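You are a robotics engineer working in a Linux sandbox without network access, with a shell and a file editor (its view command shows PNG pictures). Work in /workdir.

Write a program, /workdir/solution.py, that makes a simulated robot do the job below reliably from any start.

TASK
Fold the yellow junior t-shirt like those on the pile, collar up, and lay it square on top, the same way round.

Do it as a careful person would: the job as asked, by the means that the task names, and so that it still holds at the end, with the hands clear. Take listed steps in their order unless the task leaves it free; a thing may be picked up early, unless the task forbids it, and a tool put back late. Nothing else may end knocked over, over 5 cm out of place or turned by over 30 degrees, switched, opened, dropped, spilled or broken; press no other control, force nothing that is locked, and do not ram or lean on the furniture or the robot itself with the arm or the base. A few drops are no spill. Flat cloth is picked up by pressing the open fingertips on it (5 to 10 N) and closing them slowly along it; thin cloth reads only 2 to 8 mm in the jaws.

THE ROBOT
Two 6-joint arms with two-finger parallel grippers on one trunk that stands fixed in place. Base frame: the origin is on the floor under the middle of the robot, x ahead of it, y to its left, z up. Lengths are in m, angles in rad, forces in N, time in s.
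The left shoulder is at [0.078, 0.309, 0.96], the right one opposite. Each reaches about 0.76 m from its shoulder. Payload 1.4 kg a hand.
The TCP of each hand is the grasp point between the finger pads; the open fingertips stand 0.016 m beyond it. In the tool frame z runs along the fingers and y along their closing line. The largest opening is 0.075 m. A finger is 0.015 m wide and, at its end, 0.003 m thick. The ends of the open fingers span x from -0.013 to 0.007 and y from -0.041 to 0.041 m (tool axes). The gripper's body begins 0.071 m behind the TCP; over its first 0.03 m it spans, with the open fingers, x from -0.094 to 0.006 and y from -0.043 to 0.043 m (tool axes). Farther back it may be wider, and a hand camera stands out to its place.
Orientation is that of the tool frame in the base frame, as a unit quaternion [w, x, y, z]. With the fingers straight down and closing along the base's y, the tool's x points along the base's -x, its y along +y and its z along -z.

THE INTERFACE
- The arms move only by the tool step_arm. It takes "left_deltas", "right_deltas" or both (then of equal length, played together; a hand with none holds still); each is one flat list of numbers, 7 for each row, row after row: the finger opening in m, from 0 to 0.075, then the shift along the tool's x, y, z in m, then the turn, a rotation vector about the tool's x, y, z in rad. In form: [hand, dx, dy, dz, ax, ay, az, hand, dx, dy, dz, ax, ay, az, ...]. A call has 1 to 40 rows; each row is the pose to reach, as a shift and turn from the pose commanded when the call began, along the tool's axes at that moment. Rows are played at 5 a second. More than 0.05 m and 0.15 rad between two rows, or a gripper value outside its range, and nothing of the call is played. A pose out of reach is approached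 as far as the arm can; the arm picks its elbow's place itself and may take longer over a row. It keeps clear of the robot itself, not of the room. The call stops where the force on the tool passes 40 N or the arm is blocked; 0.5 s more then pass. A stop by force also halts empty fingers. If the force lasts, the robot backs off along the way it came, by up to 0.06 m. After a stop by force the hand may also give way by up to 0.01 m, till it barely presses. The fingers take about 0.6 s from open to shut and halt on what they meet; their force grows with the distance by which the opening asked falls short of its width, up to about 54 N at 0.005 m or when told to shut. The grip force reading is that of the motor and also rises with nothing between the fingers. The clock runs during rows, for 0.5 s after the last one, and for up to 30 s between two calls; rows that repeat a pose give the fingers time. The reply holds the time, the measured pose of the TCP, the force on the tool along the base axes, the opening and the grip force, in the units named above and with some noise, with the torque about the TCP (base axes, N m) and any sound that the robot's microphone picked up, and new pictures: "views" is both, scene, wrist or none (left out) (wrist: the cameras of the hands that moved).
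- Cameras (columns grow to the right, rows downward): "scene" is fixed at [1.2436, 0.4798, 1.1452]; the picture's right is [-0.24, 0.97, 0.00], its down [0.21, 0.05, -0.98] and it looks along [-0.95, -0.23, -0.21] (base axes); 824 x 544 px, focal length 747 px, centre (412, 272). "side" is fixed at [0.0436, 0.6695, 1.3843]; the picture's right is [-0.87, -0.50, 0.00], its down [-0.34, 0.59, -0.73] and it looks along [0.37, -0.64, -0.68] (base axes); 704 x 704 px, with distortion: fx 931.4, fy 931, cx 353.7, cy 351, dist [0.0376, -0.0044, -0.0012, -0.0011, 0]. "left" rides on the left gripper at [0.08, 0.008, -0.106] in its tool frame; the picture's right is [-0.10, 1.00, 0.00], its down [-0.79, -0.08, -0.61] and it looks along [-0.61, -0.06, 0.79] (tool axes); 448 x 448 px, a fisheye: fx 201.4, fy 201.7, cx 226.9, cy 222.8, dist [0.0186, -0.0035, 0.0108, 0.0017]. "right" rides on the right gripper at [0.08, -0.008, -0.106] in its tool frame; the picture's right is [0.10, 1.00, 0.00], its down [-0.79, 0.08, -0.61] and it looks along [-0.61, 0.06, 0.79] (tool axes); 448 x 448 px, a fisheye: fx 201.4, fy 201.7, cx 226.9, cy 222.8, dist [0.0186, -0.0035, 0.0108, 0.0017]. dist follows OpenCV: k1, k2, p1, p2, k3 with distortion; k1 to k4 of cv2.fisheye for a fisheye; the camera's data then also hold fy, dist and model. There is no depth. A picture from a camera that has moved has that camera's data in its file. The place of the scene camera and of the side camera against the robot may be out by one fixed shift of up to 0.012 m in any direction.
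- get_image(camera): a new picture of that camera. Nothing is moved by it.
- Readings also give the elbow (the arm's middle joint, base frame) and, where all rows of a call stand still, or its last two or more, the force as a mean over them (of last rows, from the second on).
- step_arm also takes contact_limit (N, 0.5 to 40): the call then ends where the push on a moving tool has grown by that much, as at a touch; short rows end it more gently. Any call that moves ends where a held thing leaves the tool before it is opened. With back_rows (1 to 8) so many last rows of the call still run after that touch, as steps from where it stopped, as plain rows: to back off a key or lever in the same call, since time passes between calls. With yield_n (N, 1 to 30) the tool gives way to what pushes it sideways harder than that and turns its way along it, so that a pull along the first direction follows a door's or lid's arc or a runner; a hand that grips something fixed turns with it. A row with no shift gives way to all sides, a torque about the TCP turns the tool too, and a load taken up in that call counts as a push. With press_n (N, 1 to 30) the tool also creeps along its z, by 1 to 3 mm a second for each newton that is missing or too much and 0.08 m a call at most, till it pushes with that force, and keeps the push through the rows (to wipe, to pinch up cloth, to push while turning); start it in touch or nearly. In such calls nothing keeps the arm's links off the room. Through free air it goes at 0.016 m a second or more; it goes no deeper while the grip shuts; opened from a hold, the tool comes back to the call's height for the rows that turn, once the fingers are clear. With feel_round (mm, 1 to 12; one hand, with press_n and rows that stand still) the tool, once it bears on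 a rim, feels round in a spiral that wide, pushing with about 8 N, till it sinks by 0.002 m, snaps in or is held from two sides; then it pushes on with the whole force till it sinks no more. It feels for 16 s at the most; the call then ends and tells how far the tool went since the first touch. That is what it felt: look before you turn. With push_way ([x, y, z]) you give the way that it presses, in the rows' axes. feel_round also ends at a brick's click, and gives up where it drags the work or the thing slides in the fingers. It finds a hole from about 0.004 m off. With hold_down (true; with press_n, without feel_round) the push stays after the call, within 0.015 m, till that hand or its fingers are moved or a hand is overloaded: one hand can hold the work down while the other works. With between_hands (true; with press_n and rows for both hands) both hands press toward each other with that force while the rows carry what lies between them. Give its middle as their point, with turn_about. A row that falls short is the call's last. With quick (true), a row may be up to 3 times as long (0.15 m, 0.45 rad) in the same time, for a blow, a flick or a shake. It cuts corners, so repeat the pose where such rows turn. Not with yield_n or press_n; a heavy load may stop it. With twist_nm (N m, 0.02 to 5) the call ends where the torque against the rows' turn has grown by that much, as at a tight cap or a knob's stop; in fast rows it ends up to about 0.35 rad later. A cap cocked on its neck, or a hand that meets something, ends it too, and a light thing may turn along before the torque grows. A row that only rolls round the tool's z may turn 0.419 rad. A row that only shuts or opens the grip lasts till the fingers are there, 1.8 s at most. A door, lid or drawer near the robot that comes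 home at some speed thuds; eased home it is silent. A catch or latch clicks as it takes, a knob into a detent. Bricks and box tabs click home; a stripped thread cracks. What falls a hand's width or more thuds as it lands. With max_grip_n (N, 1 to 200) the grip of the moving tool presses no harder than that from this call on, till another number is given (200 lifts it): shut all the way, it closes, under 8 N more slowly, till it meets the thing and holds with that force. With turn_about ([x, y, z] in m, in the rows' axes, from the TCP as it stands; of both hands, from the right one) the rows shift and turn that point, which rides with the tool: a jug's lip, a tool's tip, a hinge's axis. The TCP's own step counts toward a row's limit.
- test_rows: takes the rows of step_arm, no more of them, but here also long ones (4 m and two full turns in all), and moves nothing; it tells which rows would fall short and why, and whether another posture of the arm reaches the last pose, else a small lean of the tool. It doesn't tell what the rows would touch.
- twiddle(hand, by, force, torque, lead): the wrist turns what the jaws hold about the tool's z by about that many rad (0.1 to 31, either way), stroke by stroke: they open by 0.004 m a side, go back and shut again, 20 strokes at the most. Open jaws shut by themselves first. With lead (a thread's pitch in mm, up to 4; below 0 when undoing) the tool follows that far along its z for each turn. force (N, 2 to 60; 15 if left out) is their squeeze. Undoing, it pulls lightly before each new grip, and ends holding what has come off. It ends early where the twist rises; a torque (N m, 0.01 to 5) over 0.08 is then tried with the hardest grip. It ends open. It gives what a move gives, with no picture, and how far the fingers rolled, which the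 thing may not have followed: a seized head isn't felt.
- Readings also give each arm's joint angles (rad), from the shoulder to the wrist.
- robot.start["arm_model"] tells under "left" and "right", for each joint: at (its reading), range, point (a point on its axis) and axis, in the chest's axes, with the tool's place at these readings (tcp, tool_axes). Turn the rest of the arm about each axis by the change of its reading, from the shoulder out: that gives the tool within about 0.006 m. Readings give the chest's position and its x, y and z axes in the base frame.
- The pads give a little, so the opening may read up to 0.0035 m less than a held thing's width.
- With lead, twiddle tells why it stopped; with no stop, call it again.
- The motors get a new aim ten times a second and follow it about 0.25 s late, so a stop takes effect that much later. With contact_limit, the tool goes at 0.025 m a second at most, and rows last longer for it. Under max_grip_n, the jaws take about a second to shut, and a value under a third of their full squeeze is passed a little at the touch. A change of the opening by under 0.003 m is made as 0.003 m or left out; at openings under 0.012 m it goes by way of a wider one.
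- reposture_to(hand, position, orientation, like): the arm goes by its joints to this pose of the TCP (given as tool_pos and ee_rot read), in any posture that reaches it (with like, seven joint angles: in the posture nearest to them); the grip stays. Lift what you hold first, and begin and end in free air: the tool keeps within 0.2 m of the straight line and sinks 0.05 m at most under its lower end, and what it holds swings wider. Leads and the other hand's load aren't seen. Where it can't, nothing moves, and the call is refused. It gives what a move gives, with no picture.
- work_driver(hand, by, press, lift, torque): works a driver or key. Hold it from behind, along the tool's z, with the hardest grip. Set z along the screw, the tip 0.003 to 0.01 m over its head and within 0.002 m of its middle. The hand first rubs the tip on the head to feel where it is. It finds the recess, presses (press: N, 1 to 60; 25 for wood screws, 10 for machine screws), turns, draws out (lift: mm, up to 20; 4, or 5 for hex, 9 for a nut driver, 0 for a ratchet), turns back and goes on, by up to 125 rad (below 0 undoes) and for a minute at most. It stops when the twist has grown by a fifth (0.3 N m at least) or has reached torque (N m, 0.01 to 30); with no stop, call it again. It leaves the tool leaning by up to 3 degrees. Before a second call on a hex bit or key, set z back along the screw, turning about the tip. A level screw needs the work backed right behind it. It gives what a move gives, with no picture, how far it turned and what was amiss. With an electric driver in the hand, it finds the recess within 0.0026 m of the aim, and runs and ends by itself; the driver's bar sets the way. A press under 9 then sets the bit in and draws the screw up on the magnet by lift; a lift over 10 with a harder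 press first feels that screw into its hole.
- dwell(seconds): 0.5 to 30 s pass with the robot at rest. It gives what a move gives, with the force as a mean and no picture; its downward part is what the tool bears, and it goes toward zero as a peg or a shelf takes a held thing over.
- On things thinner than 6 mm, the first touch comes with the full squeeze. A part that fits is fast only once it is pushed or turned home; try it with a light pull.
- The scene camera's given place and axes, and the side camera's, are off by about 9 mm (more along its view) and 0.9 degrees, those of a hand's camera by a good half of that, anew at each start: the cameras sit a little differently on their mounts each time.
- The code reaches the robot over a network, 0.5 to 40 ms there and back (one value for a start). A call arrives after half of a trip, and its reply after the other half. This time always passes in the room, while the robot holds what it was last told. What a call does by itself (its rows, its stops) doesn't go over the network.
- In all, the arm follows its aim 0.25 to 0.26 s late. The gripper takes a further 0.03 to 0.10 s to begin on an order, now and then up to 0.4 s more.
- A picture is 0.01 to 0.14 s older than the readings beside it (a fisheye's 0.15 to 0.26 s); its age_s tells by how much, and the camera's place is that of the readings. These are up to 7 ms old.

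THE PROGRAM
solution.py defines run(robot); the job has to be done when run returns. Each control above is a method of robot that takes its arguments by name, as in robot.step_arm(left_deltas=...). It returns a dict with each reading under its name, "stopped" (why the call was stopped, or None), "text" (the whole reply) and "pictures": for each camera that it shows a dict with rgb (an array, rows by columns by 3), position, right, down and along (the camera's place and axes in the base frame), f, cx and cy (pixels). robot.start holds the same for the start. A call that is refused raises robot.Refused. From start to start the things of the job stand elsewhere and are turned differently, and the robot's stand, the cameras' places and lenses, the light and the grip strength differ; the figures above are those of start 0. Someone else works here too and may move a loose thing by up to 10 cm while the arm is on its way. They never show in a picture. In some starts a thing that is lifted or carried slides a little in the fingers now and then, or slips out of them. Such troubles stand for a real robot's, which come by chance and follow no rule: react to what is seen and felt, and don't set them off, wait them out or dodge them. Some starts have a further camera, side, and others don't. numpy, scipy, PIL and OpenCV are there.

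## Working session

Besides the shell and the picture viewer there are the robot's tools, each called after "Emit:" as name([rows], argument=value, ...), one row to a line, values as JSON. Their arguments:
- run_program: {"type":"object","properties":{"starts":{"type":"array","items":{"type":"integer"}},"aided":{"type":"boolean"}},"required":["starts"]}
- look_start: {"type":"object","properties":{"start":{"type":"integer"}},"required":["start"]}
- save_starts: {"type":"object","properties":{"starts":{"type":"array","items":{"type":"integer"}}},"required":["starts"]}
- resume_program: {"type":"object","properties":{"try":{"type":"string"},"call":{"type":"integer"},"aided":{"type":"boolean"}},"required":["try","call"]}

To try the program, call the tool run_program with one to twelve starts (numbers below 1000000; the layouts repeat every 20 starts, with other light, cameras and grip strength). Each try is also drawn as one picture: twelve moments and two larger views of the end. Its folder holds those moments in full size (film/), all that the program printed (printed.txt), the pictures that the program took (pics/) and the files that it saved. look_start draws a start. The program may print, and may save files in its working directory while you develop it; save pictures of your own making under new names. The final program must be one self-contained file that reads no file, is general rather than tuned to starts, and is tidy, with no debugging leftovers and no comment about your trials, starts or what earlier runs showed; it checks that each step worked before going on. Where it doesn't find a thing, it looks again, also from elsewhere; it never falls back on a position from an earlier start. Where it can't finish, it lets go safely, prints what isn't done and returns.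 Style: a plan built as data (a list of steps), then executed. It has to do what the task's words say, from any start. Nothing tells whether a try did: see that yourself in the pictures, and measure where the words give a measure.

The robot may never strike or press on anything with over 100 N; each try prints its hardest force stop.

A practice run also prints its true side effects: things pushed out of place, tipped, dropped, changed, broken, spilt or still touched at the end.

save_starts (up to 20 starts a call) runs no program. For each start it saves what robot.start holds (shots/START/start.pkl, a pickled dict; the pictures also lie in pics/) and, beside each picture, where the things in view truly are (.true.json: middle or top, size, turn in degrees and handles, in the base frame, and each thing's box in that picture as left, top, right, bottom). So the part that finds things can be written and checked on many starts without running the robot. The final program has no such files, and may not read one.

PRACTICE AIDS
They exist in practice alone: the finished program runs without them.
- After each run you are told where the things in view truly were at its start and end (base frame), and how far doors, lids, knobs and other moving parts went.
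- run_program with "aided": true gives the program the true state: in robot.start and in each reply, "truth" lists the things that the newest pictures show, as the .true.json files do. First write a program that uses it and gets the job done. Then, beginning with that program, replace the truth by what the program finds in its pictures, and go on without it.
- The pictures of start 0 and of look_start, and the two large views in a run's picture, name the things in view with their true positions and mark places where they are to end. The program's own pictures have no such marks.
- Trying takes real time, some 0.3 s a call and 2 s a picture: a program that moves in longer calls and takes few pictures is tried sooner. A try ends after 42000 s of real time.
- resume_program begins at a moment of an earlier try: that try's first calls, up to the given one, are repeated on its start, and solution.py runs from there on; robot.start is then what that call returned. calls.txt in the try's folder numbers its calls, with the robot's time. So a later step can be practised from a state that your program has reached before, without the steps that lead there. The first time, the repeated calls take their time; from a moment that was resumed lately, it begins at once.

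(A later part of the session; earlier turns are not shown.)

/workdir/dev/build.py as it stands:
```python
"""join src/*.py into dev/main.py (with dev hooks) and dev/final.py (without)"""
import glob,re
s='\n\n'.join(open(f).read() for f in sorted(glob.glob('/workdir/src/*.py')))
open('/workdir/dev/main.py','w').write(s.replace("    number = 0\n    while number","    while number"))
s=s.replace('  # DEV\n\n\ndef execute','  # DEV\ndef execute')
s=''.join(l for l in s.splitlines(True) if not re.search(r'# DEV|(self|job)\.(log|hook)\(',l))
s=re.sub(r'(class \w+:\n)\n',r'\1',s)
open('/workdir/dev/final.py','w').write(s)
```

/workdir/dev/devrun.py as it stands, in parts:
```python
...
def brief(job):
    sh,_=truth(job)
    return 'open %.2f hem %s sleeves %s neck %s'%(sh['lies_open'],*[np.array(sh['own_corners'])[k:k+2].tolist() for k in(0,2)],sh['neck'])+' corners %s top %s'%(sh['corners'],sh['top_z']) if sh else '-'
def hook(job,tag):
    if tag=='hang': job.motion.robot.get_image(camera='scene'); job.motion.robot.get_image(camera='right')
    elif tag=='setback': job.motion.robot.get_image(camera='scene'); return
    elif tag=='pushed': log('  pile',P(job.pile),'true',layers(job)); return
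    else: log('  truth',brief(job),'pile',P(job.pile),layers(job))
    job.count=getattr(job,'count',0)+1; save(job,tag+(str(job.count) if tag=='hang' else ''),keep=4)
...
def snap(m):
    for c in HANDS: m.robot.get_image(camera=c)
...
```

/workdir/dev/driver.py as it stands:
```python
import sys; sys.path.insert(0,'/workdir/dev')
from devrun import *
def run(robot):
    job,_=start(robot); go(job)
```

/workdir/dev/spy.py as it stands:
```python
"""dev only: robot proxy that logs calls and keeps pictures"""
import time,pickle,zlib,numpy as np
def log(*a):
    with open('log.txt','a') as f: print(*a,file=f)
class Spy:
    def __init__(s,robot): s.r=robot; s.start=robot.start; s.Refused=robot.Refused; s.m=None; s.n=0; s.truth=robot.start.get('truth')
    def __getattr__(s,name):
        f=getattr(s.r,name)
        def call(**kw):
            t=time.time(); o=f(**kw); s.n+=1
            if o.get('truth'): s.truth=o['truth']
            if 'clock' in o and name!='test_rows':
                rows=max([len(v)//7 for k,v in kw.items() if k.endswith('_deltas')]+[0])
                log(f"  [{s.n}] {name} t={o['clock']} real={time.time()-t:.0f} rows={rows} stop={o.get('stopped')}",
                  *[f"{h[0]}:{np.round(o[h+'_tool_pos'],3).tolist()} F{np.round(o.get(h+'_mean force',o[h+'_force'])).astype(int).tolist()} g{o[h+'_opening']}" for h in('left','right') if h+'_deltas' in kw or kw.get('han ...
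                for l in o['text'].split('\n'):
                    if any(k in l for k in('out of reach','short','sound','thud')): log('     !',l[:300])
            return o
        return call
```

```bash
cd /workdir/dev; cat stage.py; cat laid.py; rm -f ../v/s.png; python3 stage.py half 400 110 2>&1 | tail -3; ls -la ../v/s.png
```

```text
#!/usr/bin/env python3
"""stage.py half|flat size RUN [starts]: top view (collar up) of the last look at the half-folded / flat shirt in unaided runs"""
import sys,os,glob
from main import *
import geo
def view(f):
    c=geo.load(f); v=View.__new__(View); v.rgb=c['rgb']; v.position=np.array(c['position'])
    v.lens=Lens(c,Pose(np.zeros(3),np.eye(3))); v.axes=v.lens.mount.frame; v.clear=v.lens.clear>0; v.yellow,v.red,v.green=v.colours(); return v
ims=[]; what=sys.argv[1]; Z=.753 if what=='half' else .743; n=440; R=.23 if what=='half' else .3; K=int(os.environ.get('K',1))
for d in sorted(glob.glob(f'/workdir/runs/{int(sys.argv[3]):03d}_start*')):
    s=d.split('start')[1]
    if sys.argv[4:] and s not in sys.argv[4:]: continue
    C=[]
    for f in sorted(glob.glob(d+'/pics/*_[lr]*.png'))[::-1]:
        k=int(os.path.basename(f)[:3])
        if C and k<C[0][4]-3: break
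        v=view(f)
        for S in prints([v],Z,(.5,.1),.3):
            p=place_of([S],Z); a=np.linspace(R,-R,n); g=np.stack(np.meshgrid(a-(0 if what=='half' else .11),a,[0.],indexing='ij'),-1)[:,:,0]@turn(2,p.heading).T+at(p.middle,Z)
            Y=lambda x,y: v.sample(v.yellow,(at(p.middle,Z)+turn(2,p.heading)@[x,y,0])[None,None])[0,0]>.5
            N=lambda x,y: v.sample(v.clear&~v.yellow,(at(p.middle,Z)+turn(2,p.heading)@[x,y,0])[None,None])[0,0]>.5
            ok=Y(.04,.15) and Y(.04,-.15) and (N(-.2,0) if what=='half' else Y(-.25,0))
            if ok:
                clear=v.sample(v.clear,g)[60:-60,40:-40].mean(); C.append((length(at(v.position-p.middle,0))+3*(1-clear),f,v,g,k))
    for _,f,v,g,k in sorted(C,key=lambda c:c[0])[:K]:
        im=v.sample(v.rgb,g).astype('u1'); im=np.clip(im*(150/np.median(im[n//2-40:n//2+40,n//2-60:n//2+60,0])),0,255).astype('u1')
        cv2.putText(im,'%s %s'%(s,os.path.basename(f)[:5]),(5,18),0,.6,(255,255,255),2); ims.append(im)
geo.sheet(ims,4,'/workdir/v/s.png',int(sys.argv[2]))
#!/usr/bin/env python3
"""laid.py MODE size rundirs: top views (collar up) of the half-folded (h), laid (l) state, raw pictures (r); prints sizes against the pile"""
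from devrun import *
from geo import sheet
def top(v,place,z,R,n=400):
    a=np.linspace(R,-R,n); g=np.stack(np.meshgrid(a,a,[0.],indexing='ij'),-1)[:,:,0]@turn(2,place.heading).T+at(place.middle,z)
    return v.sample(v.rgb,g).astype('u1'),lambda p:tuple(((R-((np.array(p)[:3]-at(place.middle,0))@turn(2,place.heading))[1::-1])/(2*R)*(n-1)).astype(int).tolist())
def rel(p,pl): return np.round((np.array(p)-at(pl.middle,PILE_TOP))@turn(2,pl.heading)*1e3).astype(int).tolist()
if __name__=='__main__':
  ims=[]; mode=sys.argv[1]
  for run in sys.argv[3:]:
    if '_' not in run: runs=[os.path.basename(d) for d in sorted(glob.glob(f'/workdir/runs/{int(run):03d}_start*'))]
    else: runs=[run]
    for run in runs:
      for k in mode:
        try: job,_=load(run,{'h':'print','l':'laid','r':'laid','L':'laid','R':'laid'}[k])
        except IndexError: continue
        sh,pl=truth(job); V=job.calibration.views[-4:]; V=sorted(V,key=lambda v:length(at(v.position-job.middle,0)))
        if k in'rR':
            for v in (V if k=='R' else V[-1:]):
                c=v.pixels(at(pl.middle,.8)); ims.append(cv2.resize(cv2.getRectSubPix(v.rgb,(230,230),tuple(map(float,c))),(400,400),interpolation=cv2.INTER_CUBIC))
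            continue
        place=Place(job.middle,job.half_site.heading) if k=='h' else pl
        for v in V[:2 if k=='L' else 1]:
            im,px=top(v,place,.755 if k=='h' else .825,.25 if k=='h' else .16)
            if k!='h': cv2.polylines(im,[np.array([px(p) for p in pile_points(pl)[[0,2,8,6]]])],True,(255,0,255),1)
            for p,c in zip(list(sh['own_corners'])+[sh['neck']],[(0,0,0),(0,0,0),(255,0,0),(0,0,255),(255,255,255)]): cv2.circle(im,px(p),3,c,-1)
            for p in sh['corners']: cv2.circle(im,px(p),3,(0,255,255),1)
            cv2.putText(im,run.replace('_start','/'),(5,18),0,.6,(255,255,255),2); ims.append(im)
        if k in 'lL': print(run,'mid',rel(sh['centre'],pl),'size',sh.get('size'),'yaw',sh.get('yaw'),'corners',[rel(p,pl) for p in sh['corners']],'top',sh['top_z'])
  sheet(ims,int(os.environ.get("C",4)),'/workdir/v/s.png',int(sys.argv[2]))
-rw-r--r-- 1 agent agent 1543302 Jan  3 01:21 ../v/s.png
```

View /workdir/v/s.png

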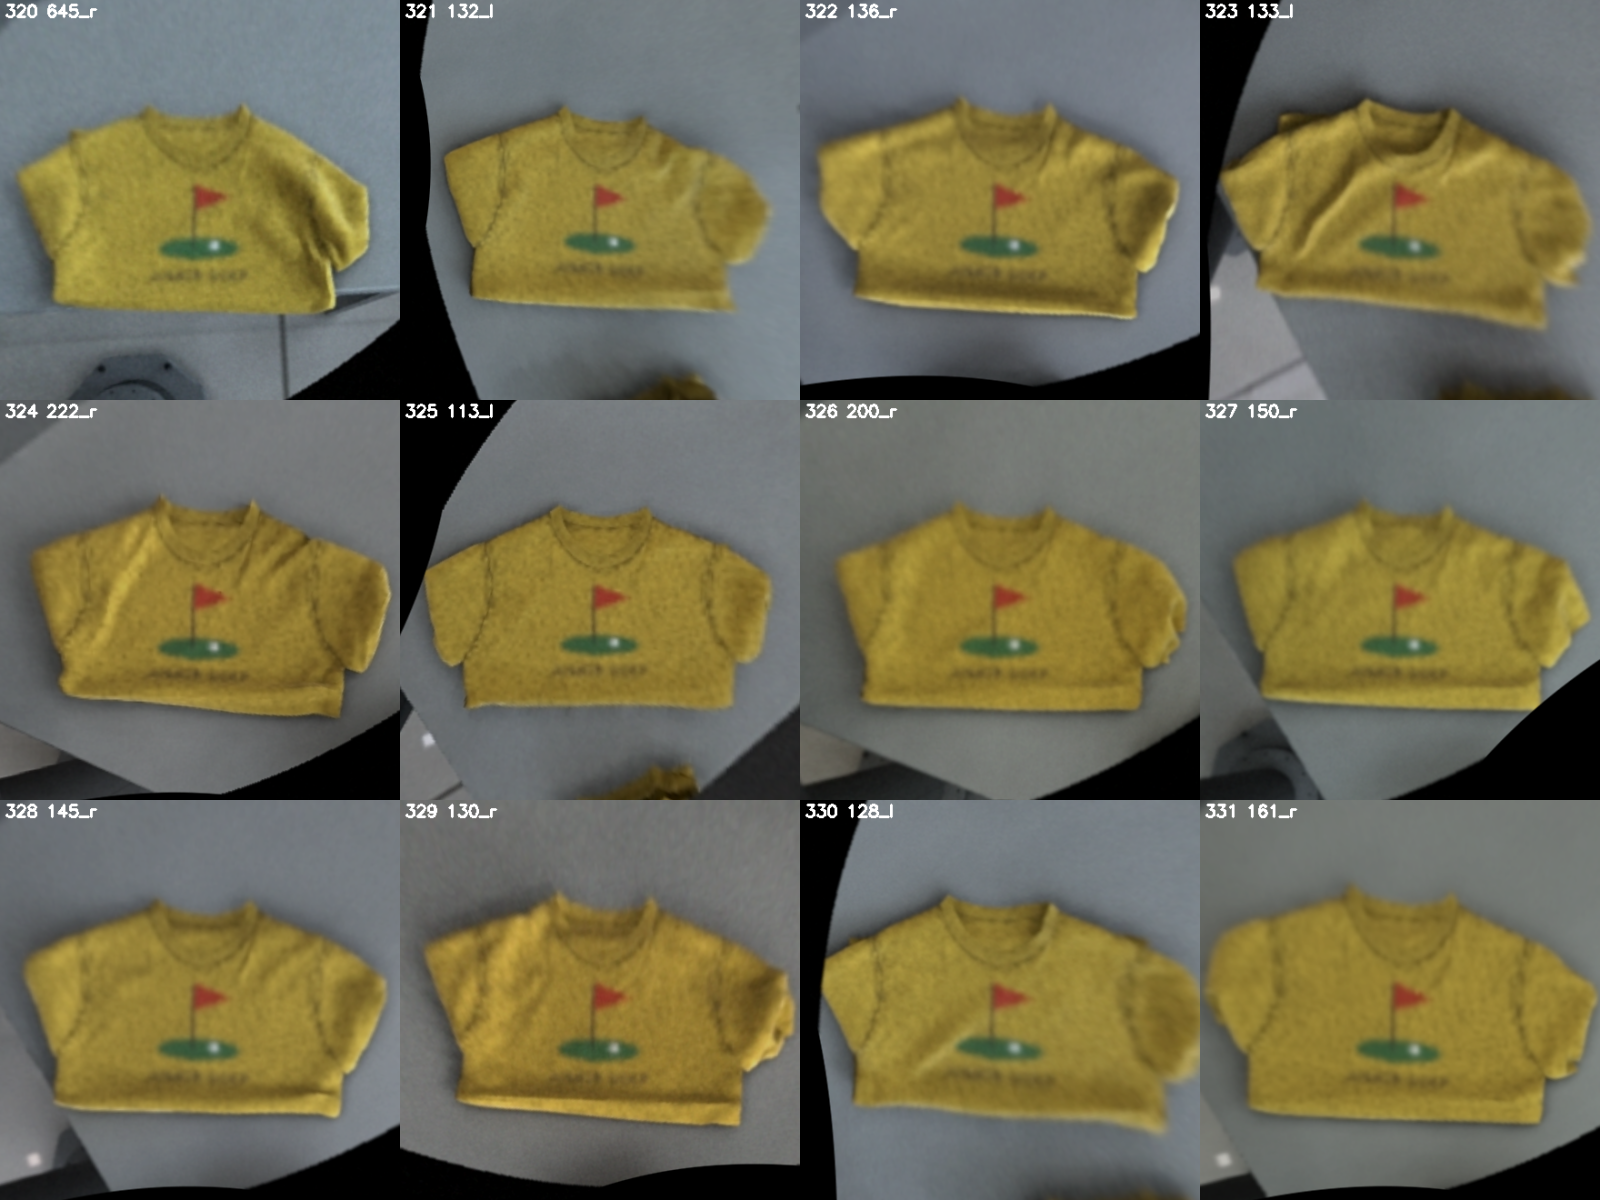

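```bash
cd /workdir/dev; python3 - <<'E'
s=open('devrun.py').read()
s=s.replace("    elif tag=='pushed':","    elif tag=='missed': snap(job.motion); job.motion.robot.get_image(camera='scene'); log('  truth',brief(job)); return\n    elif tag=='pushed':")
open('devrun.py','w').write(s)
E
python3 build.py; cp -r ../src src_111; cp driver.py ../solution.py; df -h /workdir | tail -1; du -sh ../runs
```

```text
/dev/vda        252G   37G   45G  46% /
35G	../runs
```

Emit:
run_program(starts=[420,440,460,424,426,444,446,438,429,430,437,439], aided=true)

```text
start 420: the program ran to its end; ended at 877 s after 433 calls; force stops 0; side effects: none; picture: runs/111_start420/film.png
truly, at the start (base frame, m): yellow junior t-shirt middle [0.365, 0.343, 0.77], its own corners (two of the hem, then the upper outer ends) [[0.351, 0.309, 0.742], [0.389, 0.337, 0.742], [0.456, 0.342, 0.741], [0.277, 0.381, 0.741]], the middle of its top edge [0.379, 0.406, 0.741], 21% lying open; folded yellow t-shirt middle [0.538, 0.168, 0.792], turned -35.0 degrees; folded yellow t-shirt middle [0.534, 0.172, 0.771], turned -33.0 degrees; folded yellow t-shirt middle [0.542, 0.174, 0.75], turned -36.0 degrees
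truly, at the end (base frame, m): yellow junior t-shirt middle [0.549, 0.155, 0.813], its own corners (two of the hem, then the upper outer ends) [[0.54, 0.279, 0.804], [0.571, 0.2, 0.804], [0.555, 0.186, 0.803], [0.568, 0.175, 0.817]], the middle of its top edge [0.624, 0.247, 0.803], 31% lying open; folded yellow t-shirt middle [0.547, 0.161, 0.792], turned -38.0 degrees; folded yellow t-shirt middle [0.546, 0.169, 0.771], turned -37.0 degrees; folded yellow t-shirt middle [0.543, 0.168, 0.75], turned -32.0 degrees
Could not open the shirt out: a move ended early (stopped in row 3 (right hand): the held thing left the tool; the commanded pose is now the measured one)
The shirt lies folded on the pile.

start 440: the program ran to its end; ended at 899 s after 441 calls; force stops 0; side effects: none; picture: runs/111_start440/film.png
truly, at the start (base frame, m): yellow junior t-shirt middle [0.365, 0.343, 0.77], its own corners (two of the hem, then the upper outer ends) [[0.351, 0.309, 0.742], [0.389, 0.337, 0.742], [0.456, 0.342, 0.741], [0.277, 0.381, 0.741]], the middle of its top edge [0.379, 0.406, 0.741], 21% lying open; folded yellow t-shirt middle [0.538, 0.168, 0.792], turned -35.0 degrees; folded yellow t-shirt middle [0.534, 0.172, 0.771], turned -33.0 degrees; folded yellow t-shirt middle [0.542, 0.174, 0.75], turned -36.0 degrees
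truly, at the end (base frame, m): yellow junior t-shirt middle [0.543, 0.155, 0.813], its own corners (two of the hem, then the upper outer ends) [[0.57, 0.234, 0.804], [0.583, 0.175, 0.812], [0.53, 0.175, 0.803], [0.541, 0.249, 0.816]], the middle of its top edge [0.644, 0.237, 0.793], 34% lying open; folded yellow t-shirt middle [0.54, 0.166, 0.792], turned -40.0 degrees; folded yellow t-shirt middle [0.538, 0.172, 0.771], turned -38.0 degrees; folded yellow t-shirt middle [0.534, 0.172, 0.75], turned -33.0 degrees
The shirt lies folded on the pile.

start 460: the program ran to its end; ended at 841 s after 409 calls; force stops 0; side effects: none; picture: runs/111_start460/film.png
truly, at the start (base frame, m): yellow junior t-shirt middle [0.365, 0.343, 0.77], its own corners (two of the hem, then the upper outer ends) [[0.351, 0.309, 0.742], [0.389, 0.337, 0.742], [0.456, 0.342, 0.741], [0.277, 0.381, 0.741]], the middle of its top edge [0.379, 0.406, 0.741], 21% lying open; folded yellow t-shirt middle [0.538, 0.168, 0.792], turned -35.0 degrees; folded yellow t-shirt middle [0.534, 0.172, 0.771], turned -33.0 degrees; folded yellow t-shirt middle [0.542, 0.174, 0.75], turned -36.0 degrees
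truly, at the end (base frame, m): yellow junior t-shirt middle [0.538, 0.174, 0.814], its own corners (two of the hem, then the upper outer ends) [[0.557, 0.265, 0.804], [0.617, 0.216, 0.804], [0.533, 0.187, 0.803], [0.589, 0.192, 0.813]], the middle of its top edge [0.603, 0.271, 0.804], 30% lying open; folded yellow t-shirt middle [0.536, 0.178, 0.792], turned -31.0 degrees; folded yellow t-shirt middle [0.535, 0.183, 0.771], turned -31.0 degrees; folded yellow t-shirt middle [0.535, 0.18, 0.75], turned -26.0 degrees
The shirt lies folded on the pile.

start 424: the program ran to its end; ended at 260 s after 96 calls; force stops 0; side effects: none; picture: runs/111_start424/film.png
truly, at the start (base frame, m): yellow junior t-shirt middle [0.45, 0.074, 0.77], its own corners (two of the hem, then the upper outer ends) [[0.423, 0.049, 0.742], [0.469, 0.059, 0.742], [0.532, 0.033, 0.741], [0.387, 0.146, 0.741]], the middle of its top edge [0.49, 0.125, 0.741], 20% lying open
truly, at the end (base frame, m): yellow junior t-shirt middle [0.46, 0.27, 0.746], its own corners (two of the hem, then the upper outer ends) [[0.306, 0.474, 0.742], [0.232, 0.196, 0.742], [0.483, 0.068, 0.741], [0.614, 0.404, 0.741]], the middle of its top edge [0.64, 0.209, 0.742], 86% lying open; folded yellow t-shirt middle [0.678, -0.085, 0.792], turned -41.0 degrees; folded yellow t-shirt middle [0.677, -0.082, 0.771], turned -39.0 degrees; folded yellow t-shirt middle [0.688, -0.082, 0.75], turned -42.0 degrees
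Could not make room to fold it: a move ended early (the hand fell short)
Could not make room to fold it: a move ended early (the hand fell short)
Could not make room to fold it: a move ended early (the hand fell short)
Not done: make room to fold it; fold the shirt in half; have all of it on the table; have the pile where both hands reach it; fold its sides under and lay it on the pile; pat the folded shirt even

start 426: the program ran to its end; ended at 674 s after 306 calls; force stops 0; side effects: none; picture: runs/111_start426/film.png
truly, at the start (base frame, m): yellow junior t-shirt middle [0.441, 0.092, 0.77], its own corners (two of the hem, then the upper outer ends) [[0.41, 0.074, 0.742], [0.457, 0.073, 0.742], [0.513, 0.035, 0.741], [0.395, 0.176, 0.741]], the middle of its top edge [0.491, 0.134, 0.741], 21% lying open
truly, at the end (base frame, m): yellow junior t-shirt middle [0.686, 0.03, 0.81], its own corners (two of the hem, then the upper outer ends) [[0.706, 0.127, 0.806], [0.75, 0.024, 0.808], [0.713, 0.049, 0.803], [0.692, 0.118, 0.813]], the middle of its top edge [0.783, 0.101, 0.788], 34% lying open; folded yellow t-shirt middle [0.687, 0.019, 0.792], turned -54.0 degrees; folded yellow t-shirt middle [0.689, 0.016, 0.771], turned -52.0 degrees; folded yellow t-shirt middle [0.695, 0.014, 0.75], turned -53.0 degrees
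Could not make room to fold it: a move ended early (the hand fell short)
Could not make room to fold it: a move ended early (the hand fell short)
Could not fold the shirt in half: a hand got too little cloth or too much
Could not fold its sides under and lay it on the pile: a hand got too little cloth or too much
The shirt lies folded on the pile.

start 444: the program ran to its end; ended at 347 s after 155 calls; force stops 0; side effects: none; picture: runs/111_start444/film.png
truly, at the start (base frame, m): yellow junior t-shirt middle [0.45, 0.074, 0.77], its own corners (two of the hem, then the upper outer ends) [[0.423, 0.049, 0.742], [0.469, 0.059, 0.742], [0.532, 0.033, 0.741], [0.387, 0.146, 0.741]], the middle of its top edge [0.49, 0.125, 0.741], 20% lying open
truly, at the end (base frame, m): yellow junior t-shirt middle [0.469, 0.272, 0.746], its own corners (two of the hem, then the upper outer ends) [[0.301, 0.457, 0.742], [0.237, 0.194, 0.742], [0.523, 0.044, 0.741], [0.617, 0.391, 0.741]], the middle of its top edge [0.651, 0.216, 0.742], 87% lying open; folded yellow t-shirt middle [0.687, -0.08, 0.792], turned -38.0 degrees; folded yellow t-shirt middle [0.685, -0.076, 0.771], turned -37.0 degrees; folded yellow t-shirt middle [0.693, -0.075, 0.75], turned -39.0 degrees
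Could not open the shirt out: a hand got too little cloth or too much
Could not make room to fold it: a move ended early (the hand fell short)
Could not make room to fold it: a move ended early (the hand fell short)
Could not make room to fold it: a move ended early (the hand fell short)
Not done: make room to fold it; fold the shirt in half; have all of it on the table; have the pile where both hands reach it; fold its sides under and lay it on the pile; pat the folded shirt even

start 446: the program ran to its end; ended at 611 s after 268 calls; force stops 0; side effects: none; picture: runs/111_start446/film.png
truly, at the start (base frame, m): yellow junior t-shirt middle [0.441, 0.092, 0.77], its own corners (two of the hem, then the upper outer ends) [[0.41, 0.074, 0.742], [0.457, 0.073, 0.742], [0.513, 0.035, 0.741], [0.395, 0.176, 0.741]], the middle of its top edge [0.491, 0.134, 0.741], 21% lying open
truly, at the end (base frame, m): yellow junior t-shirt middle [0.688, 0.02, 0.811], its own corners (two of the hem, then the upper outer ends) [[0.726, 0.091, 0.806], [0.789, -0.007, 0.814], [0.715, 0.023, 0.803], [0.688, 0.11, 0.815]], the middle of its top edge [0.79, 0.093, 0.796], 35% lying open; folded yellow t-shirt middle [0.693, 0.015, 0.792], turned -56.0 degrees; folded yellow t-shirt middle [0.698, 0.009, 0.771], turned -55.0 degrees; folded yellow t-shirt middle [0.701, 0.007, 0.75], turned -56.0 degrees
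Could not make room to fold it: a move ended early (the hand fell short)
Could not fold its sides under and lay it on the pile: a hand got too little cloth or too much
The shirt lies folded on the pile.

start 438: the program ran to its end; ended at 380 s after 172 calls; force stops 0; side effects: none; picture: runs/111_start438/film.png
truly, at the start (base frame, m): yellow junior t-shirt middle [0.371, 0.094, 0.77], its own corners (two of the hem, then the upper outer ends) [[0.343, 0.07, 0.742], [0.39, 0.079, 0.742], [0.452, 0.052, 0.741], [0.31, 0.168, 0.741]], the middle of its top edge [0.412, 0.145, 0.741], 21% lying open; folded yellow t-shirt middle [0.639, -0.129, 0.792], turned -19.0 degrees; folded yellow t-shirt middle [0.642, -0.133, 0.771], turned -18.0 degrees; folded yellow t-shirt middle [0.649, -0.129, 0.75], turned -21.0 degrees
truly, at the end (base frame, m): yellow junior t-shirt middle [0.479, 0.234, 0.745], its own corners (two of the hem, then the upper outer ends) [[0.27, 0.401, 0.742], [0.264, 0.098, 0.742], [0.567, 0.066, 0.741], [0.58, 0.408, 0.741]], the middle of its top edge [0.672, 0.237, 0.742], 89% lying open; folded yellow t-shirt middle [0.632, -0.11, 0.792], turned -17.0 degrees; folded yellow t-shirt middle [0.635, -0.115, 0.771], turned -16.0 degrees; folded yellow t-shirt middle [0.64, -0.115, 0.75], turned -17.0 degrees
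Could not make room to fold it: a move ended early (the hand fell short)
Could not make room to fold it: a move ended early (the hand fell short)
Could not make room to fold it: a move ended early (the hand fell short)
Not done: make room to fold it; fold the shirt in half; have all of it on the table; have the pile where both hands reach it; fold its sides under and lay it on the pile; pat the folded shirt even

start 429: the program ran to its end; ended at 436 s after 188 calls; force stops 0; side effects: none; picture: runs/111_start429/film.png
truly, at the start (base frame, m): yellow junior t-shirt middle [0.399, -0.022, 0.77], its own corners (two of the hem, then the upper outer ends) [[0.367, -0.041, 0.742], [0.415, -0.041, 0.742], [0.471, -0.079, 0.741], [0.352, 0.061, 0.741]], the middle of its top edge [0.449, 0.019, 0.741], 21% lying open; folded yellow t-shirt middle [0.393, -0.268, 0.792], turned -77.0 degrees; folded yellow t-shirt middle [0.393, -0.265, 0.771], turned -76.0 degrees; folded yellow t-shirt middle [0.4, -0.268, 0.75], turned -78.0 degrees
truly, at the end (base frame, m): yellow junior t-shirt middle [0.392, -0.262, 0.813], its own corners (two of the hem, then the upper outer ends) [[0.463, -0.198, 0.809], [0.452, -0.275, 0.808], [0.436, -0.247, 0.803], [0.426, -0.294, 0.813]], the middle of its top edge [0.516, -0.237, 0.804], 32% lying open; folded yellow t-shirt middle [0.4, -0.26, 0.792], turned -85.0 degrees; folded yellow t-shirt middle [0.401, -0.256, 0.771], turned -84.0 degrees; folded yellow t-shirt middle [0.405, -0.257, 0.75], turned -85.0 degrees
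The shirt lies folded on the pile.

start 430: the program ran to its end; ended at 424 s after 181 calls; force stops 0; side effects: none; picture: runs/111_start430/film.png
truly, at the start (base frame, m): yellow junior t-shirt middle [0.37, -0.038, 0.77], its own corners (two of the hem, then the upper outer ends) [[0.334, -0.039, 0.742], [0.374, -0.062, 0.742], [0.405, -0.123, 0.741], [0.371, 0.057, 0.741]], the middle of its top edge [0.434, -0.027, 0.741], 20% lying open; folded yellow t-shirt middle [0.43, -0.311, 0.792], turned -92.0 degrees; folded yellow t-shirt middle [0.429, -0.311, 0.771], turned -91.0 degrees; folded yellow t-shirt middle [0.434, -0.319, 0.75], turned -93.0 degrees
truly, at the end (base frame, m): yellow junior t-shirt middle [0.431, -0.318, 0.814], its own corners (two of the hem, then the upper outer ends) [[0.512, -0.278, 0.808], [0.471, -0.318, 0.808], [0.465, -0.313, 0.803], [0.453, -0.364, 0.817]], the middle of its top edge [0.558, -0.309, 0.804], 31% lying open; folded yellow t-shirt middle [0.443, -0.315, 0.792], turned -94.0 degrees; folded yellow t-shirt middle [0.442, -0.318, 0.771], turned -93.0 degrees; folded yellow t-shirt middle [0.446, -0.321, 0.75], turned -94.0 degrees
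The shirt lies folded on the pile.

start 437: the program ran to its end; ended at 430 s after 179 calls; force stops 0; side effects: none; picture: runs/111_start437/film.png
truly, at the start (base frame, m): yellow junior t-shirt middle [0.344, -0.024, 0.77], its own corners (two of the hem, then the upper outer ends) [[0.308, -0.023, 0.742], [0.348, -0.048, 0.742], [0.375, -0.11, 0.741], [0.349, 0.071, 0.741]], the middle of its top edge [0.409, -0.015, 0.741], 21% lying open; folded yellow t-shirt middle [0.467, -0.224, 0.792], turned -75.0 degrees; folded yellow t-shirt middle [0.466, -0.223, 0.771], turned -73.0 degrees; folded yellow t-shirt middle [0.474, -0.225, 0.75], turned -76.0 degrees
truly, at the end (base frame, m): yellow junior t-shirt middle [0.466, -0.224, 0.814], its own corners (two of the hem, then the upper outer ends) [[0.521, -0.133, 0.807], [0.556, -0.225, 0.804], [0.506, -0.201, 0.803], [0.503, -0.236, 0.814]], the middle of its top edge [0.568, -0.173, 0.804], 31% lying open; folded yellow t-shirt middle [0.471, -0.22, 0.792], turned -71.0 degrees; folded yellow t-shirt middle [0.471, -0.221, 0.771], turned -70.0 degrees; folded yellow t-shirt middle [0.476, -0.224, 0.75], turned -70.0 degrees
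The shirt lies folded on the pile.

start 439: the program ran to its end; ended at 472 s after 212 calls; force stops 0; side effects: none; picture: runs/111_start439/film.png
truly, at the start (base frame, m): yellow junior t-shirt middle [0.517, -0.099, 0.77], its own corners (two of the hem, then the upper outer ends) [[0.482, -0.091, 0.742], [0.516, -0.123, 0.742], [0.53, -0.19, 0.741], [0.541, -0.007, 0.741]], the middle of its top edge [0.582, -0.103, 0.741], 21% lying open; folded yellow t-shirt middle [0.451, -0.468, 0.792], turned -118.0 degrees; folded yellow t-shirt middle [0.447, -0.463, 0.771], turned -116.0 degrees; folded yellow t-shirt middle [0.45, -0.472, 0.75], turned -119.0 degrees
truly, at the end (base frame, m): yellow junior t-shirt middle [0.421, -0.452, 0.815], its own corners (two of the hem, then the upper outer ends) [[0.506, -0.455, 0.81], [0.472, -0.511, 0.804], [0.419, -0.442, 0.81], [0.463, -0.49, 0.815]], the middle of its top edge [0.521, -0.524, 0.804], 31% lying open; folded yellow t-shirt middle [0.436, -0.454, 0.792], turned -116.0 degrees; folded yellow t-shirt middle [0.434, -0.451, 0.771], turned -115.0 degrees; folded yellow t-shirt middle [0.433, -0.454, 0.75], turned -115.0 degrees
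The shirt lies folded on the pile.
```

```bash
cd /workdir/runs; grep -n -B8 "SETBACK" 111_start424/log.txt | cut -c1-220 | head -60; grep -n "lags" ../src/*.py
```

```text
77-  [54] step_arm t=170.4 real=4 rows=4 stop=None r:[0.645, -0.099, 0.818] F[-1, 0, 6] g0.0014
78-  [55] step_arm t=171.1 real=2 rows=1 stop=None r:[0.643, -0.096, 0.818] F[9, 3, 7] g0.0014
79-  [56] step_arm t=171.9 real=2 rows=1 stop=None r:[0.641, -0.096, 0.817] F[0, -3, 7] g0.0014
80-  [57] step_arm t=172.6 real=2 rows=1 stop=None r:[0.641, -0.095, 0.817] F[2, -1, 7] g0.0014
81-  [58] step_arm t=173.5 real=2 rows=1 stop=None r:[0.64, -0.094, 0.816] F[1, -3, 8] g0.0014
82-  [59] step_arm t=174.3 real=2 rows=1 stop=None r:[0.639, -0.094, 0.816] F[-1, -4, 6] g0.0014
83-  [60] step_arm t=175.0 real=2 rows=1 stop=None r:[0.639, -0.093, 0.816] F[9, -2, 7] g0.0014
84-  [61] reposture_to t=175.8 real=2 rows=0 stop=None r:[0.642, -0.096, 0.821] F[-7, -3, 2] g0.0014
85:>> SETBACK Setback('a move ended early (the hand fell short)')
--
95-  [70] step_arm t=209.9 real=3 rows=4 stop=None r:[0.646, -0.097, 0.818] F[-2, 0, 7] g0.0017
96-  [71] step_arm t=210.6 real=2 rows=1 stop=None r:[0.643, -0.094, 0.818] F[8, 2, 8] g0.0017
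97-  [72] step_arm t=211.4 real=2 rows=1 stop=None r:[0.642, -0.094, 0.817] F[4, 0, 7] g0.0017
98-  [73] step_arm t=212.1 real=2 rows=1 stop=None r:[0.64, -0.093, 0.816] F[1, -2, 6] g0.0017
99-  [74] step_arm t=212.9 real=2 rows=1 stop=None r:[0.639, -0.093, 0.816] F[-3, -3, 7] g0.0017
100-  [75] step_arm t=213.7 real=2 rows=1 stop=None r:[0.637, -0.092, 0.817] F[10, 1, 7] g0.0015
101-  [76] step_arm t=214.4 real=2 rows=1 stop=None r:[0.634, -0.089, 0.816] F[8, -2, 8] g0.0015
102-  [77] reposture_to t=215.2 real=2 rows=0 stop=None r:[0.637, -0.091, 0.82] F[-2, -1, 2] g0.0015
103:>> SETBACK Setback('a move ended early (the hand fell short)')
--
113-  [86] step_arm t=249.1 real=3 rows=4 stop=None r:[0.642, -0.091, 0.817] F[7, 3, 9] g0.0022
114-  [87] step_arm t=249.8 real=2 rows=1 stop=None r:[0.64, -0.088, 0.818] F[8, 2, 7] g0.0022
115-  [88] step_arm t=250.7 real=2 rows=1 stop=None r:[0.638, -0.087, 0.817] F[4, 0, 6] g0.0022
116-  [89] step_arm t=251.4 real=2 rows=1 stop=None r:[0.637, -0.087, 0.817] F[0, -2, 4] g0.0022
117-  [90] step_arm t=252.4 real=3 rows=1 stop=None r:[0.635, -0.086, 0.817] F[6, -2, 6] g0.0022
118-  [91] step_arm t=253.1 real=2 rows=1 stop=None r:[0.634, -0.086, 0.817] F[9, -1, 8] g0.0022
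119-  [92] step_arm t=253.8 real=2 rows=1 stop=None r:[0.631, -0.084, 0.816] F[4, -2, 8] g0.0022
120-  [93] reposture_to t=254.6 real=2 rows=0 stop=None r:[0.635, -0.086, 0.821] F[0, 0, 4] g0.0022
121:>> SETBACK Setback('a move ended early (the hand fell short)')
../src/b_arm.py:149:    lags = []  # DEV
../src/b_arm.py:205:        self.lags.append(max(length(self.lag(hand)) for hand in rows))  # DEV
../src/b_arm.py:400:        lags = {hand: self.lag(hand) for hand in spots}
../src/b_arm.py:403:            self.follow({hand: np.array([self.aimed(hand), self.arms[hand].solve(tip - lags[hand] + height * UP, frame)[0]])
../src/b_arm.py:405:            free = {hand: spot for hand, spot in free.items() if (self.lag(hand) - lags[hand])[2] < 0.004}
../src/b_arm.py:407:                return lags
../src/b_arm.py:428:        lags = self.touch(spots)
../src/b_arm.py:432:            tip = at(tip, min(self.height(hand), tip[2] + 0.008)) - lags[hand] * [1, 1, 0.5]
../src/d_find.py:94:    flags, greens = (np.array([sight.view.ground(sight[part], z) for sight in sights]) for part in (1, 2))
../src/d_find.py:95:    weights = np.linalg.norm(flags - [sight.view.position for sight in sights], axis=1) ** -4.0
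../src/d_find.py:96:    flag, green = (np.average(points, axis=0, weights=weights) for points in (flags, greens))
../src/d_find.py:103:    flags = np.array([sight.view.ground(sight.flag, z) for sight in sights]).reshape(-1, 3)
../src/d_find.py:104:    close = np.linalg.norm(flags[:, None] - flags, axis=-1) < 0.045
```

```bash
cd /workdir/dev; rm -f ../v/s.png; python3 laid.py hl 400 111 2>&1 | tail -12
```

```text
111_start420 mid [-2, -5, 11] size None yaw None corners [[101, 96, 9], [-90, 97, 7], [-104, -95, 17], [103, -98, 21]] top 0.837
111_start426 mid [7, 8, 9] size None yaw None corners [[127, 91, 13], [-92, 95, 8], [-104, -99, 17], [109, -96, 7]] top 0.836
111_start429 mid [-8, -2, 11] size None yaw None corners [[97, 98, 8], [-110, 94, 24], [-101, -93, 16], [111, -94, 9]] top 0.831
111_start430 mid [-12, -5, 12] size None yaw None corners [[102, 96, 6], [-115, 89, 8], [-114, -95, 14], [93, -100, 1]] top 0.838
111_start437 mid [-7, -2, 12] size None yaw None corners [[99, -95, 18], [82, 110, 9], [-111, 90, 11], [-110, -86, 20]] top 0.832
111_start439 mid [-15, -4, 13] size None yaw None corners [[93, 100, 0], [-107, 89, 27], [-119, -68, 16], [80, -106, -2]] top 0.843
111_start440 mid [-5, -9, 11] size None yaw None corners [[102, 94, 4], [-89, 96, 11], [-120, -99, 24], [126, -82, 4]] top 0.832
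111_start446 mid [-1, 6, 9] size None yaw None corners [[111, 103, 16], [-93, 116, 13], [-107, -108, -7], [95, -103, 17]] top 0.832
111_start460 mid [-2, -5, 12] size None yaw None corners [[114, 94, 8], [-94, 98, 14], [-95, -85, 29], [90, -106, 11]] top 0.839
```

View /workdir/v/s.png

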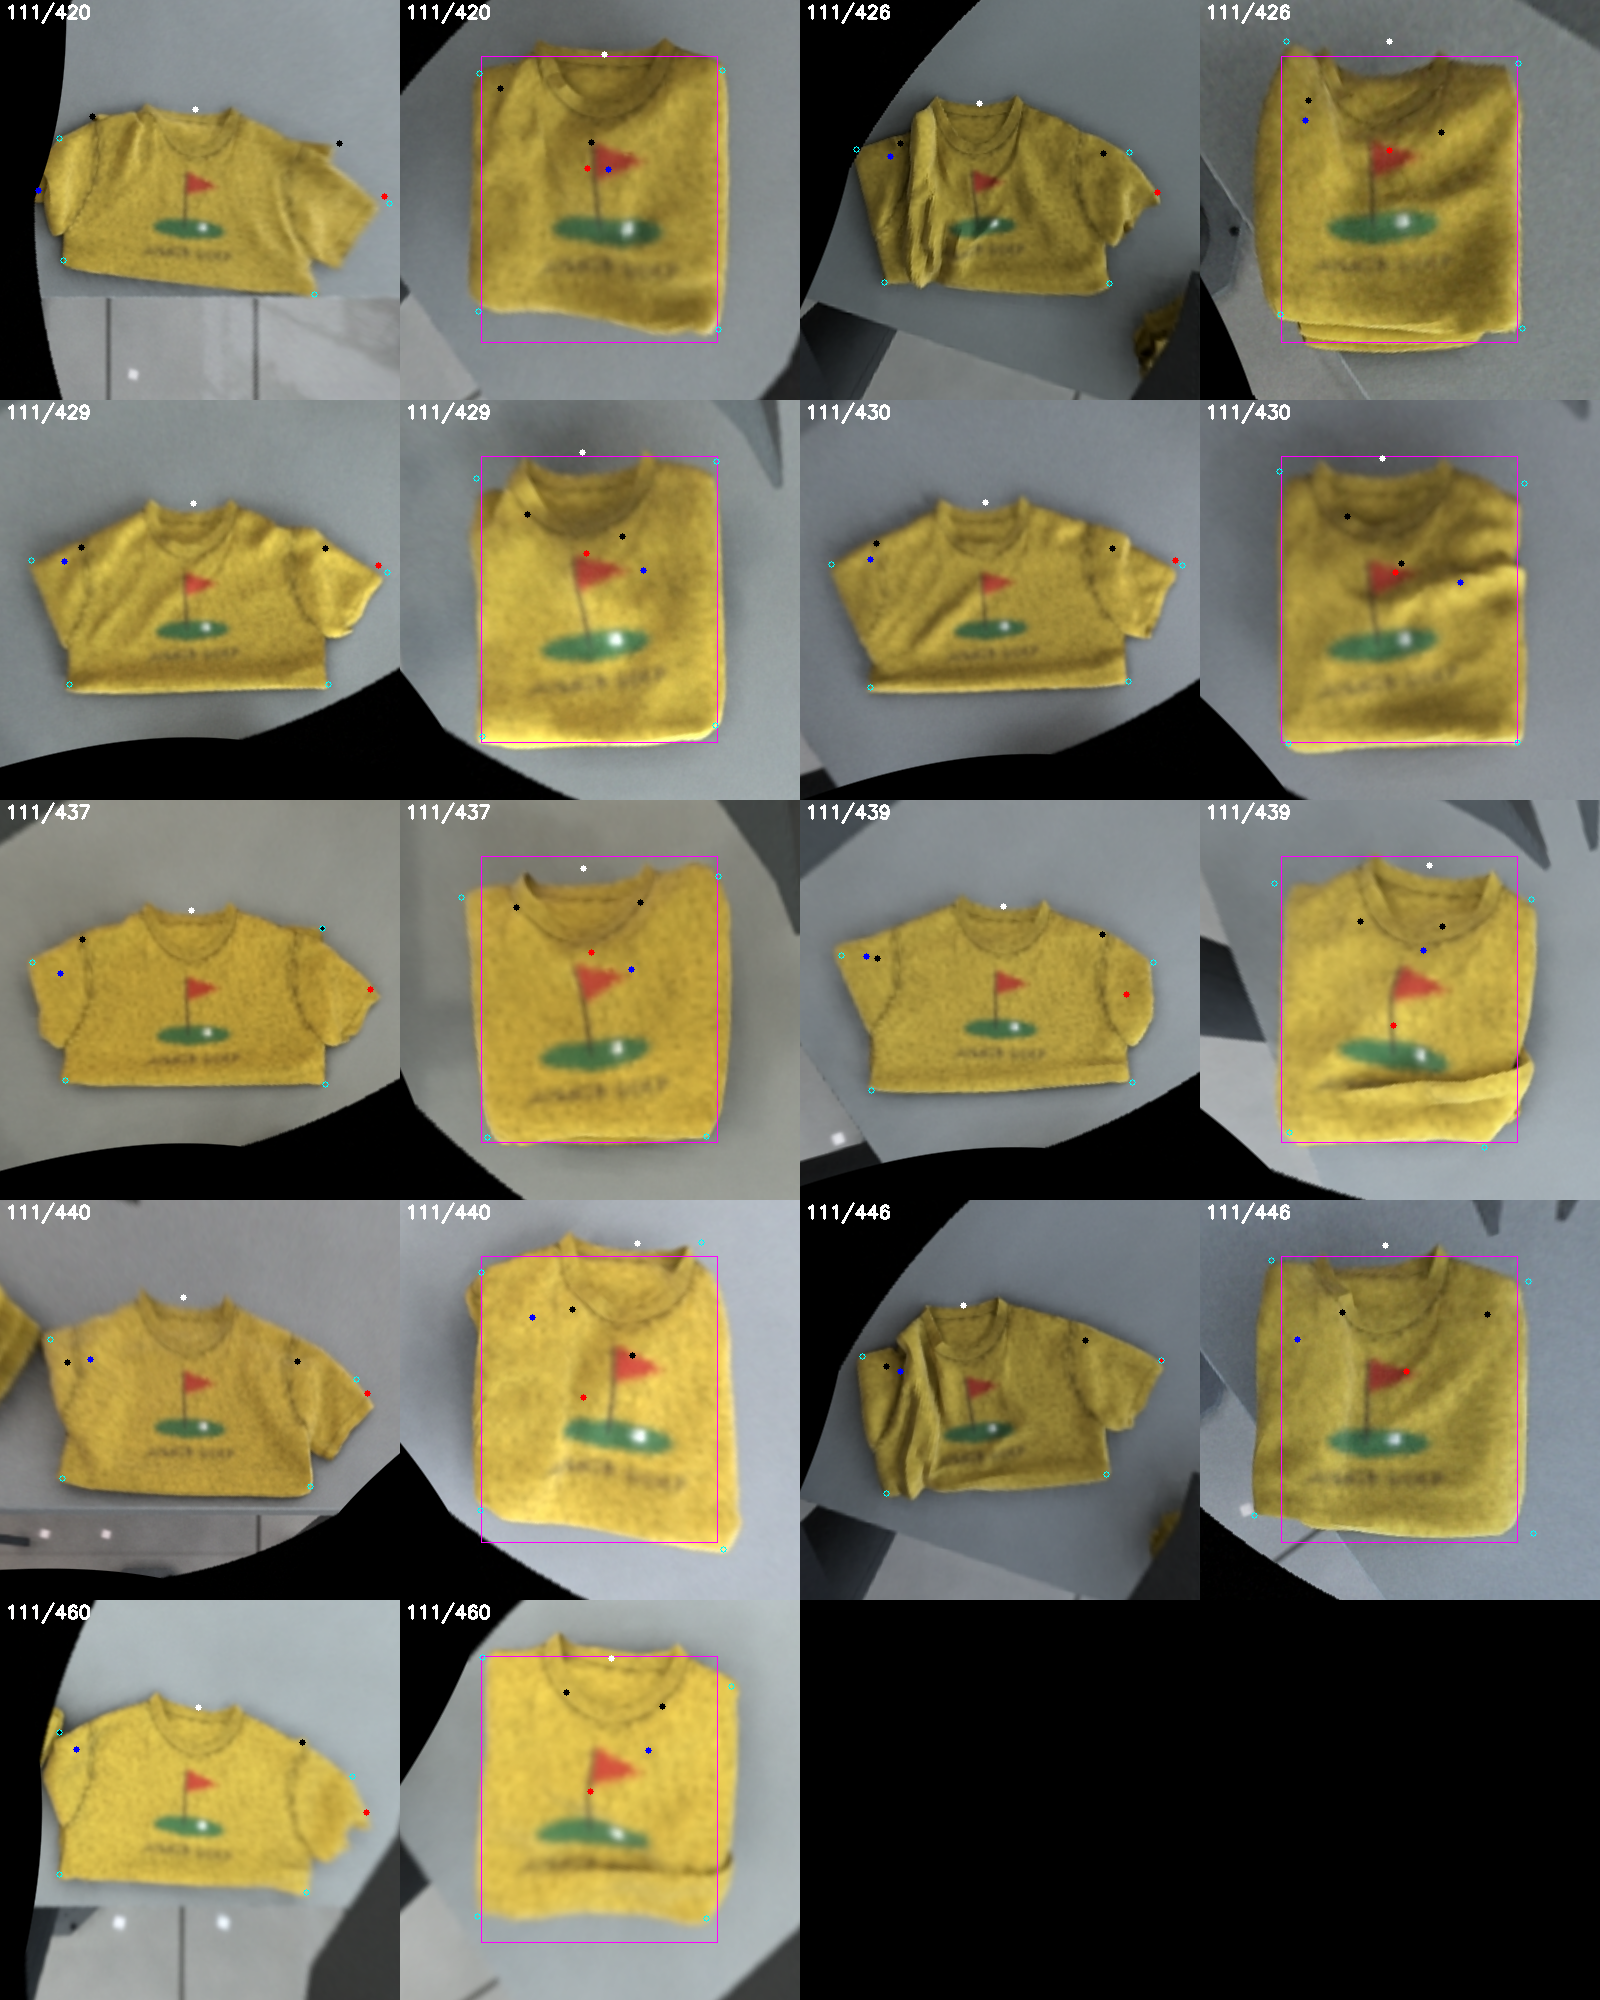

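```bash
cd /workdir/dev; rm -f ../v/s.png; python3 laid.py R 400 111_start439 111_start460 111_start430 2>&1 | tail -12; grep -h "CK hang\|took\|edge \|bulges" ../runs/111_start{439,460,430,429,437}/log.txt | cut -c1-200
```

```text
   took [0.004, 0.0038]
== CK hang2 call 24 t=93.1
   took [0.0036, 0.0032]
== CK hang4 call 39 t=122.8
   took [0.0036, 0.0022]
== CK hang6 call 102 t=247.4
   edge -0.127 aside 0.007
   took [0.0056, 0.006]
== CK hang8 call 118 t=294.8
   bulges [array([-66., -65.]), array([-72., -20.]), array([-101.,   63.]), array([-22., -58.]), array([-56.,  70.]), array([-97.,  17.])]
   bulges [array([-58., -75.]), array([-95.,  65.]), array([-65., -30.])]
   took [0.0052, 0.0148]
   took [0.0036, 0.0023]
== CK hang3 call 156 t=305.3
   took [0.0034, 0.0029]
== CK hang5 call 171 t=342.3
   took [0.0034, 0.0029]
== CK hang7 call 190 t=389.6
   edge -0.123 aside -0.000
   took [0.0075, 0.0062]
== CK hang11 call 310 t=627.5
   bulges [array([-67., -79.]), array([-69., -34.]), array([-28., -56.]), array([-30.,  69.]), array([44., 65.]), array([-81.,  27.]), array([-76.,  73.]), array([-5.,  5.])]
   bulges [array([-64., -82.])]
   took [0.0036, 0.0052]
== CK hang2 call 24 t=85.6
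   took [0.0031, 0.0036]
== CK hang4 call 39 t=122.3
   took [0.0034, 0.0026]
== CK hang6 call 101 t=246.3
   edge -0.131 aside -0.012
   took [0.0068, 0.0062]
== CK hang8 call 117 t=296.1
   bulges [array([ 10., -43.]), array([1., 3.]), array([-99.,  80.]), array([ 32., -82.])]
   bulges []
   took [0.0034, 0.0036]
== CK hang2 call 25 t=86.5
   took [0.0023, 0.0036]
== CK hang4 call 40 t=124.5
   took [0.0032, 0.0029]
== CK hang6 call 106 t=246.5
   edge -0.132 aside -0.010
   took [0.0065, 0.0057]
== CK hang8 call 122 t=303.9
   bulges [array([-90.,  74.]), array([-96., -71.]), array([-99.,  30.]), array([-45.,  73.])]
   bulges []
   took [0.0039, 0.0041]
== CK hang2 call 24 t=89.7
   took [0.0032, 0.0032]
== CK hang4 call 39 t=121.7
   took [0.0037, 0.0032]
== CK hang6 call 105 t=253.9
   edge -0.118 aside -0.005
   took [0.0067, 0.0062]
== CK hang8 call 121 t=305.5
   bulges [array([-92.,  71.]), array([-96., -69.])]
   bulges []
```

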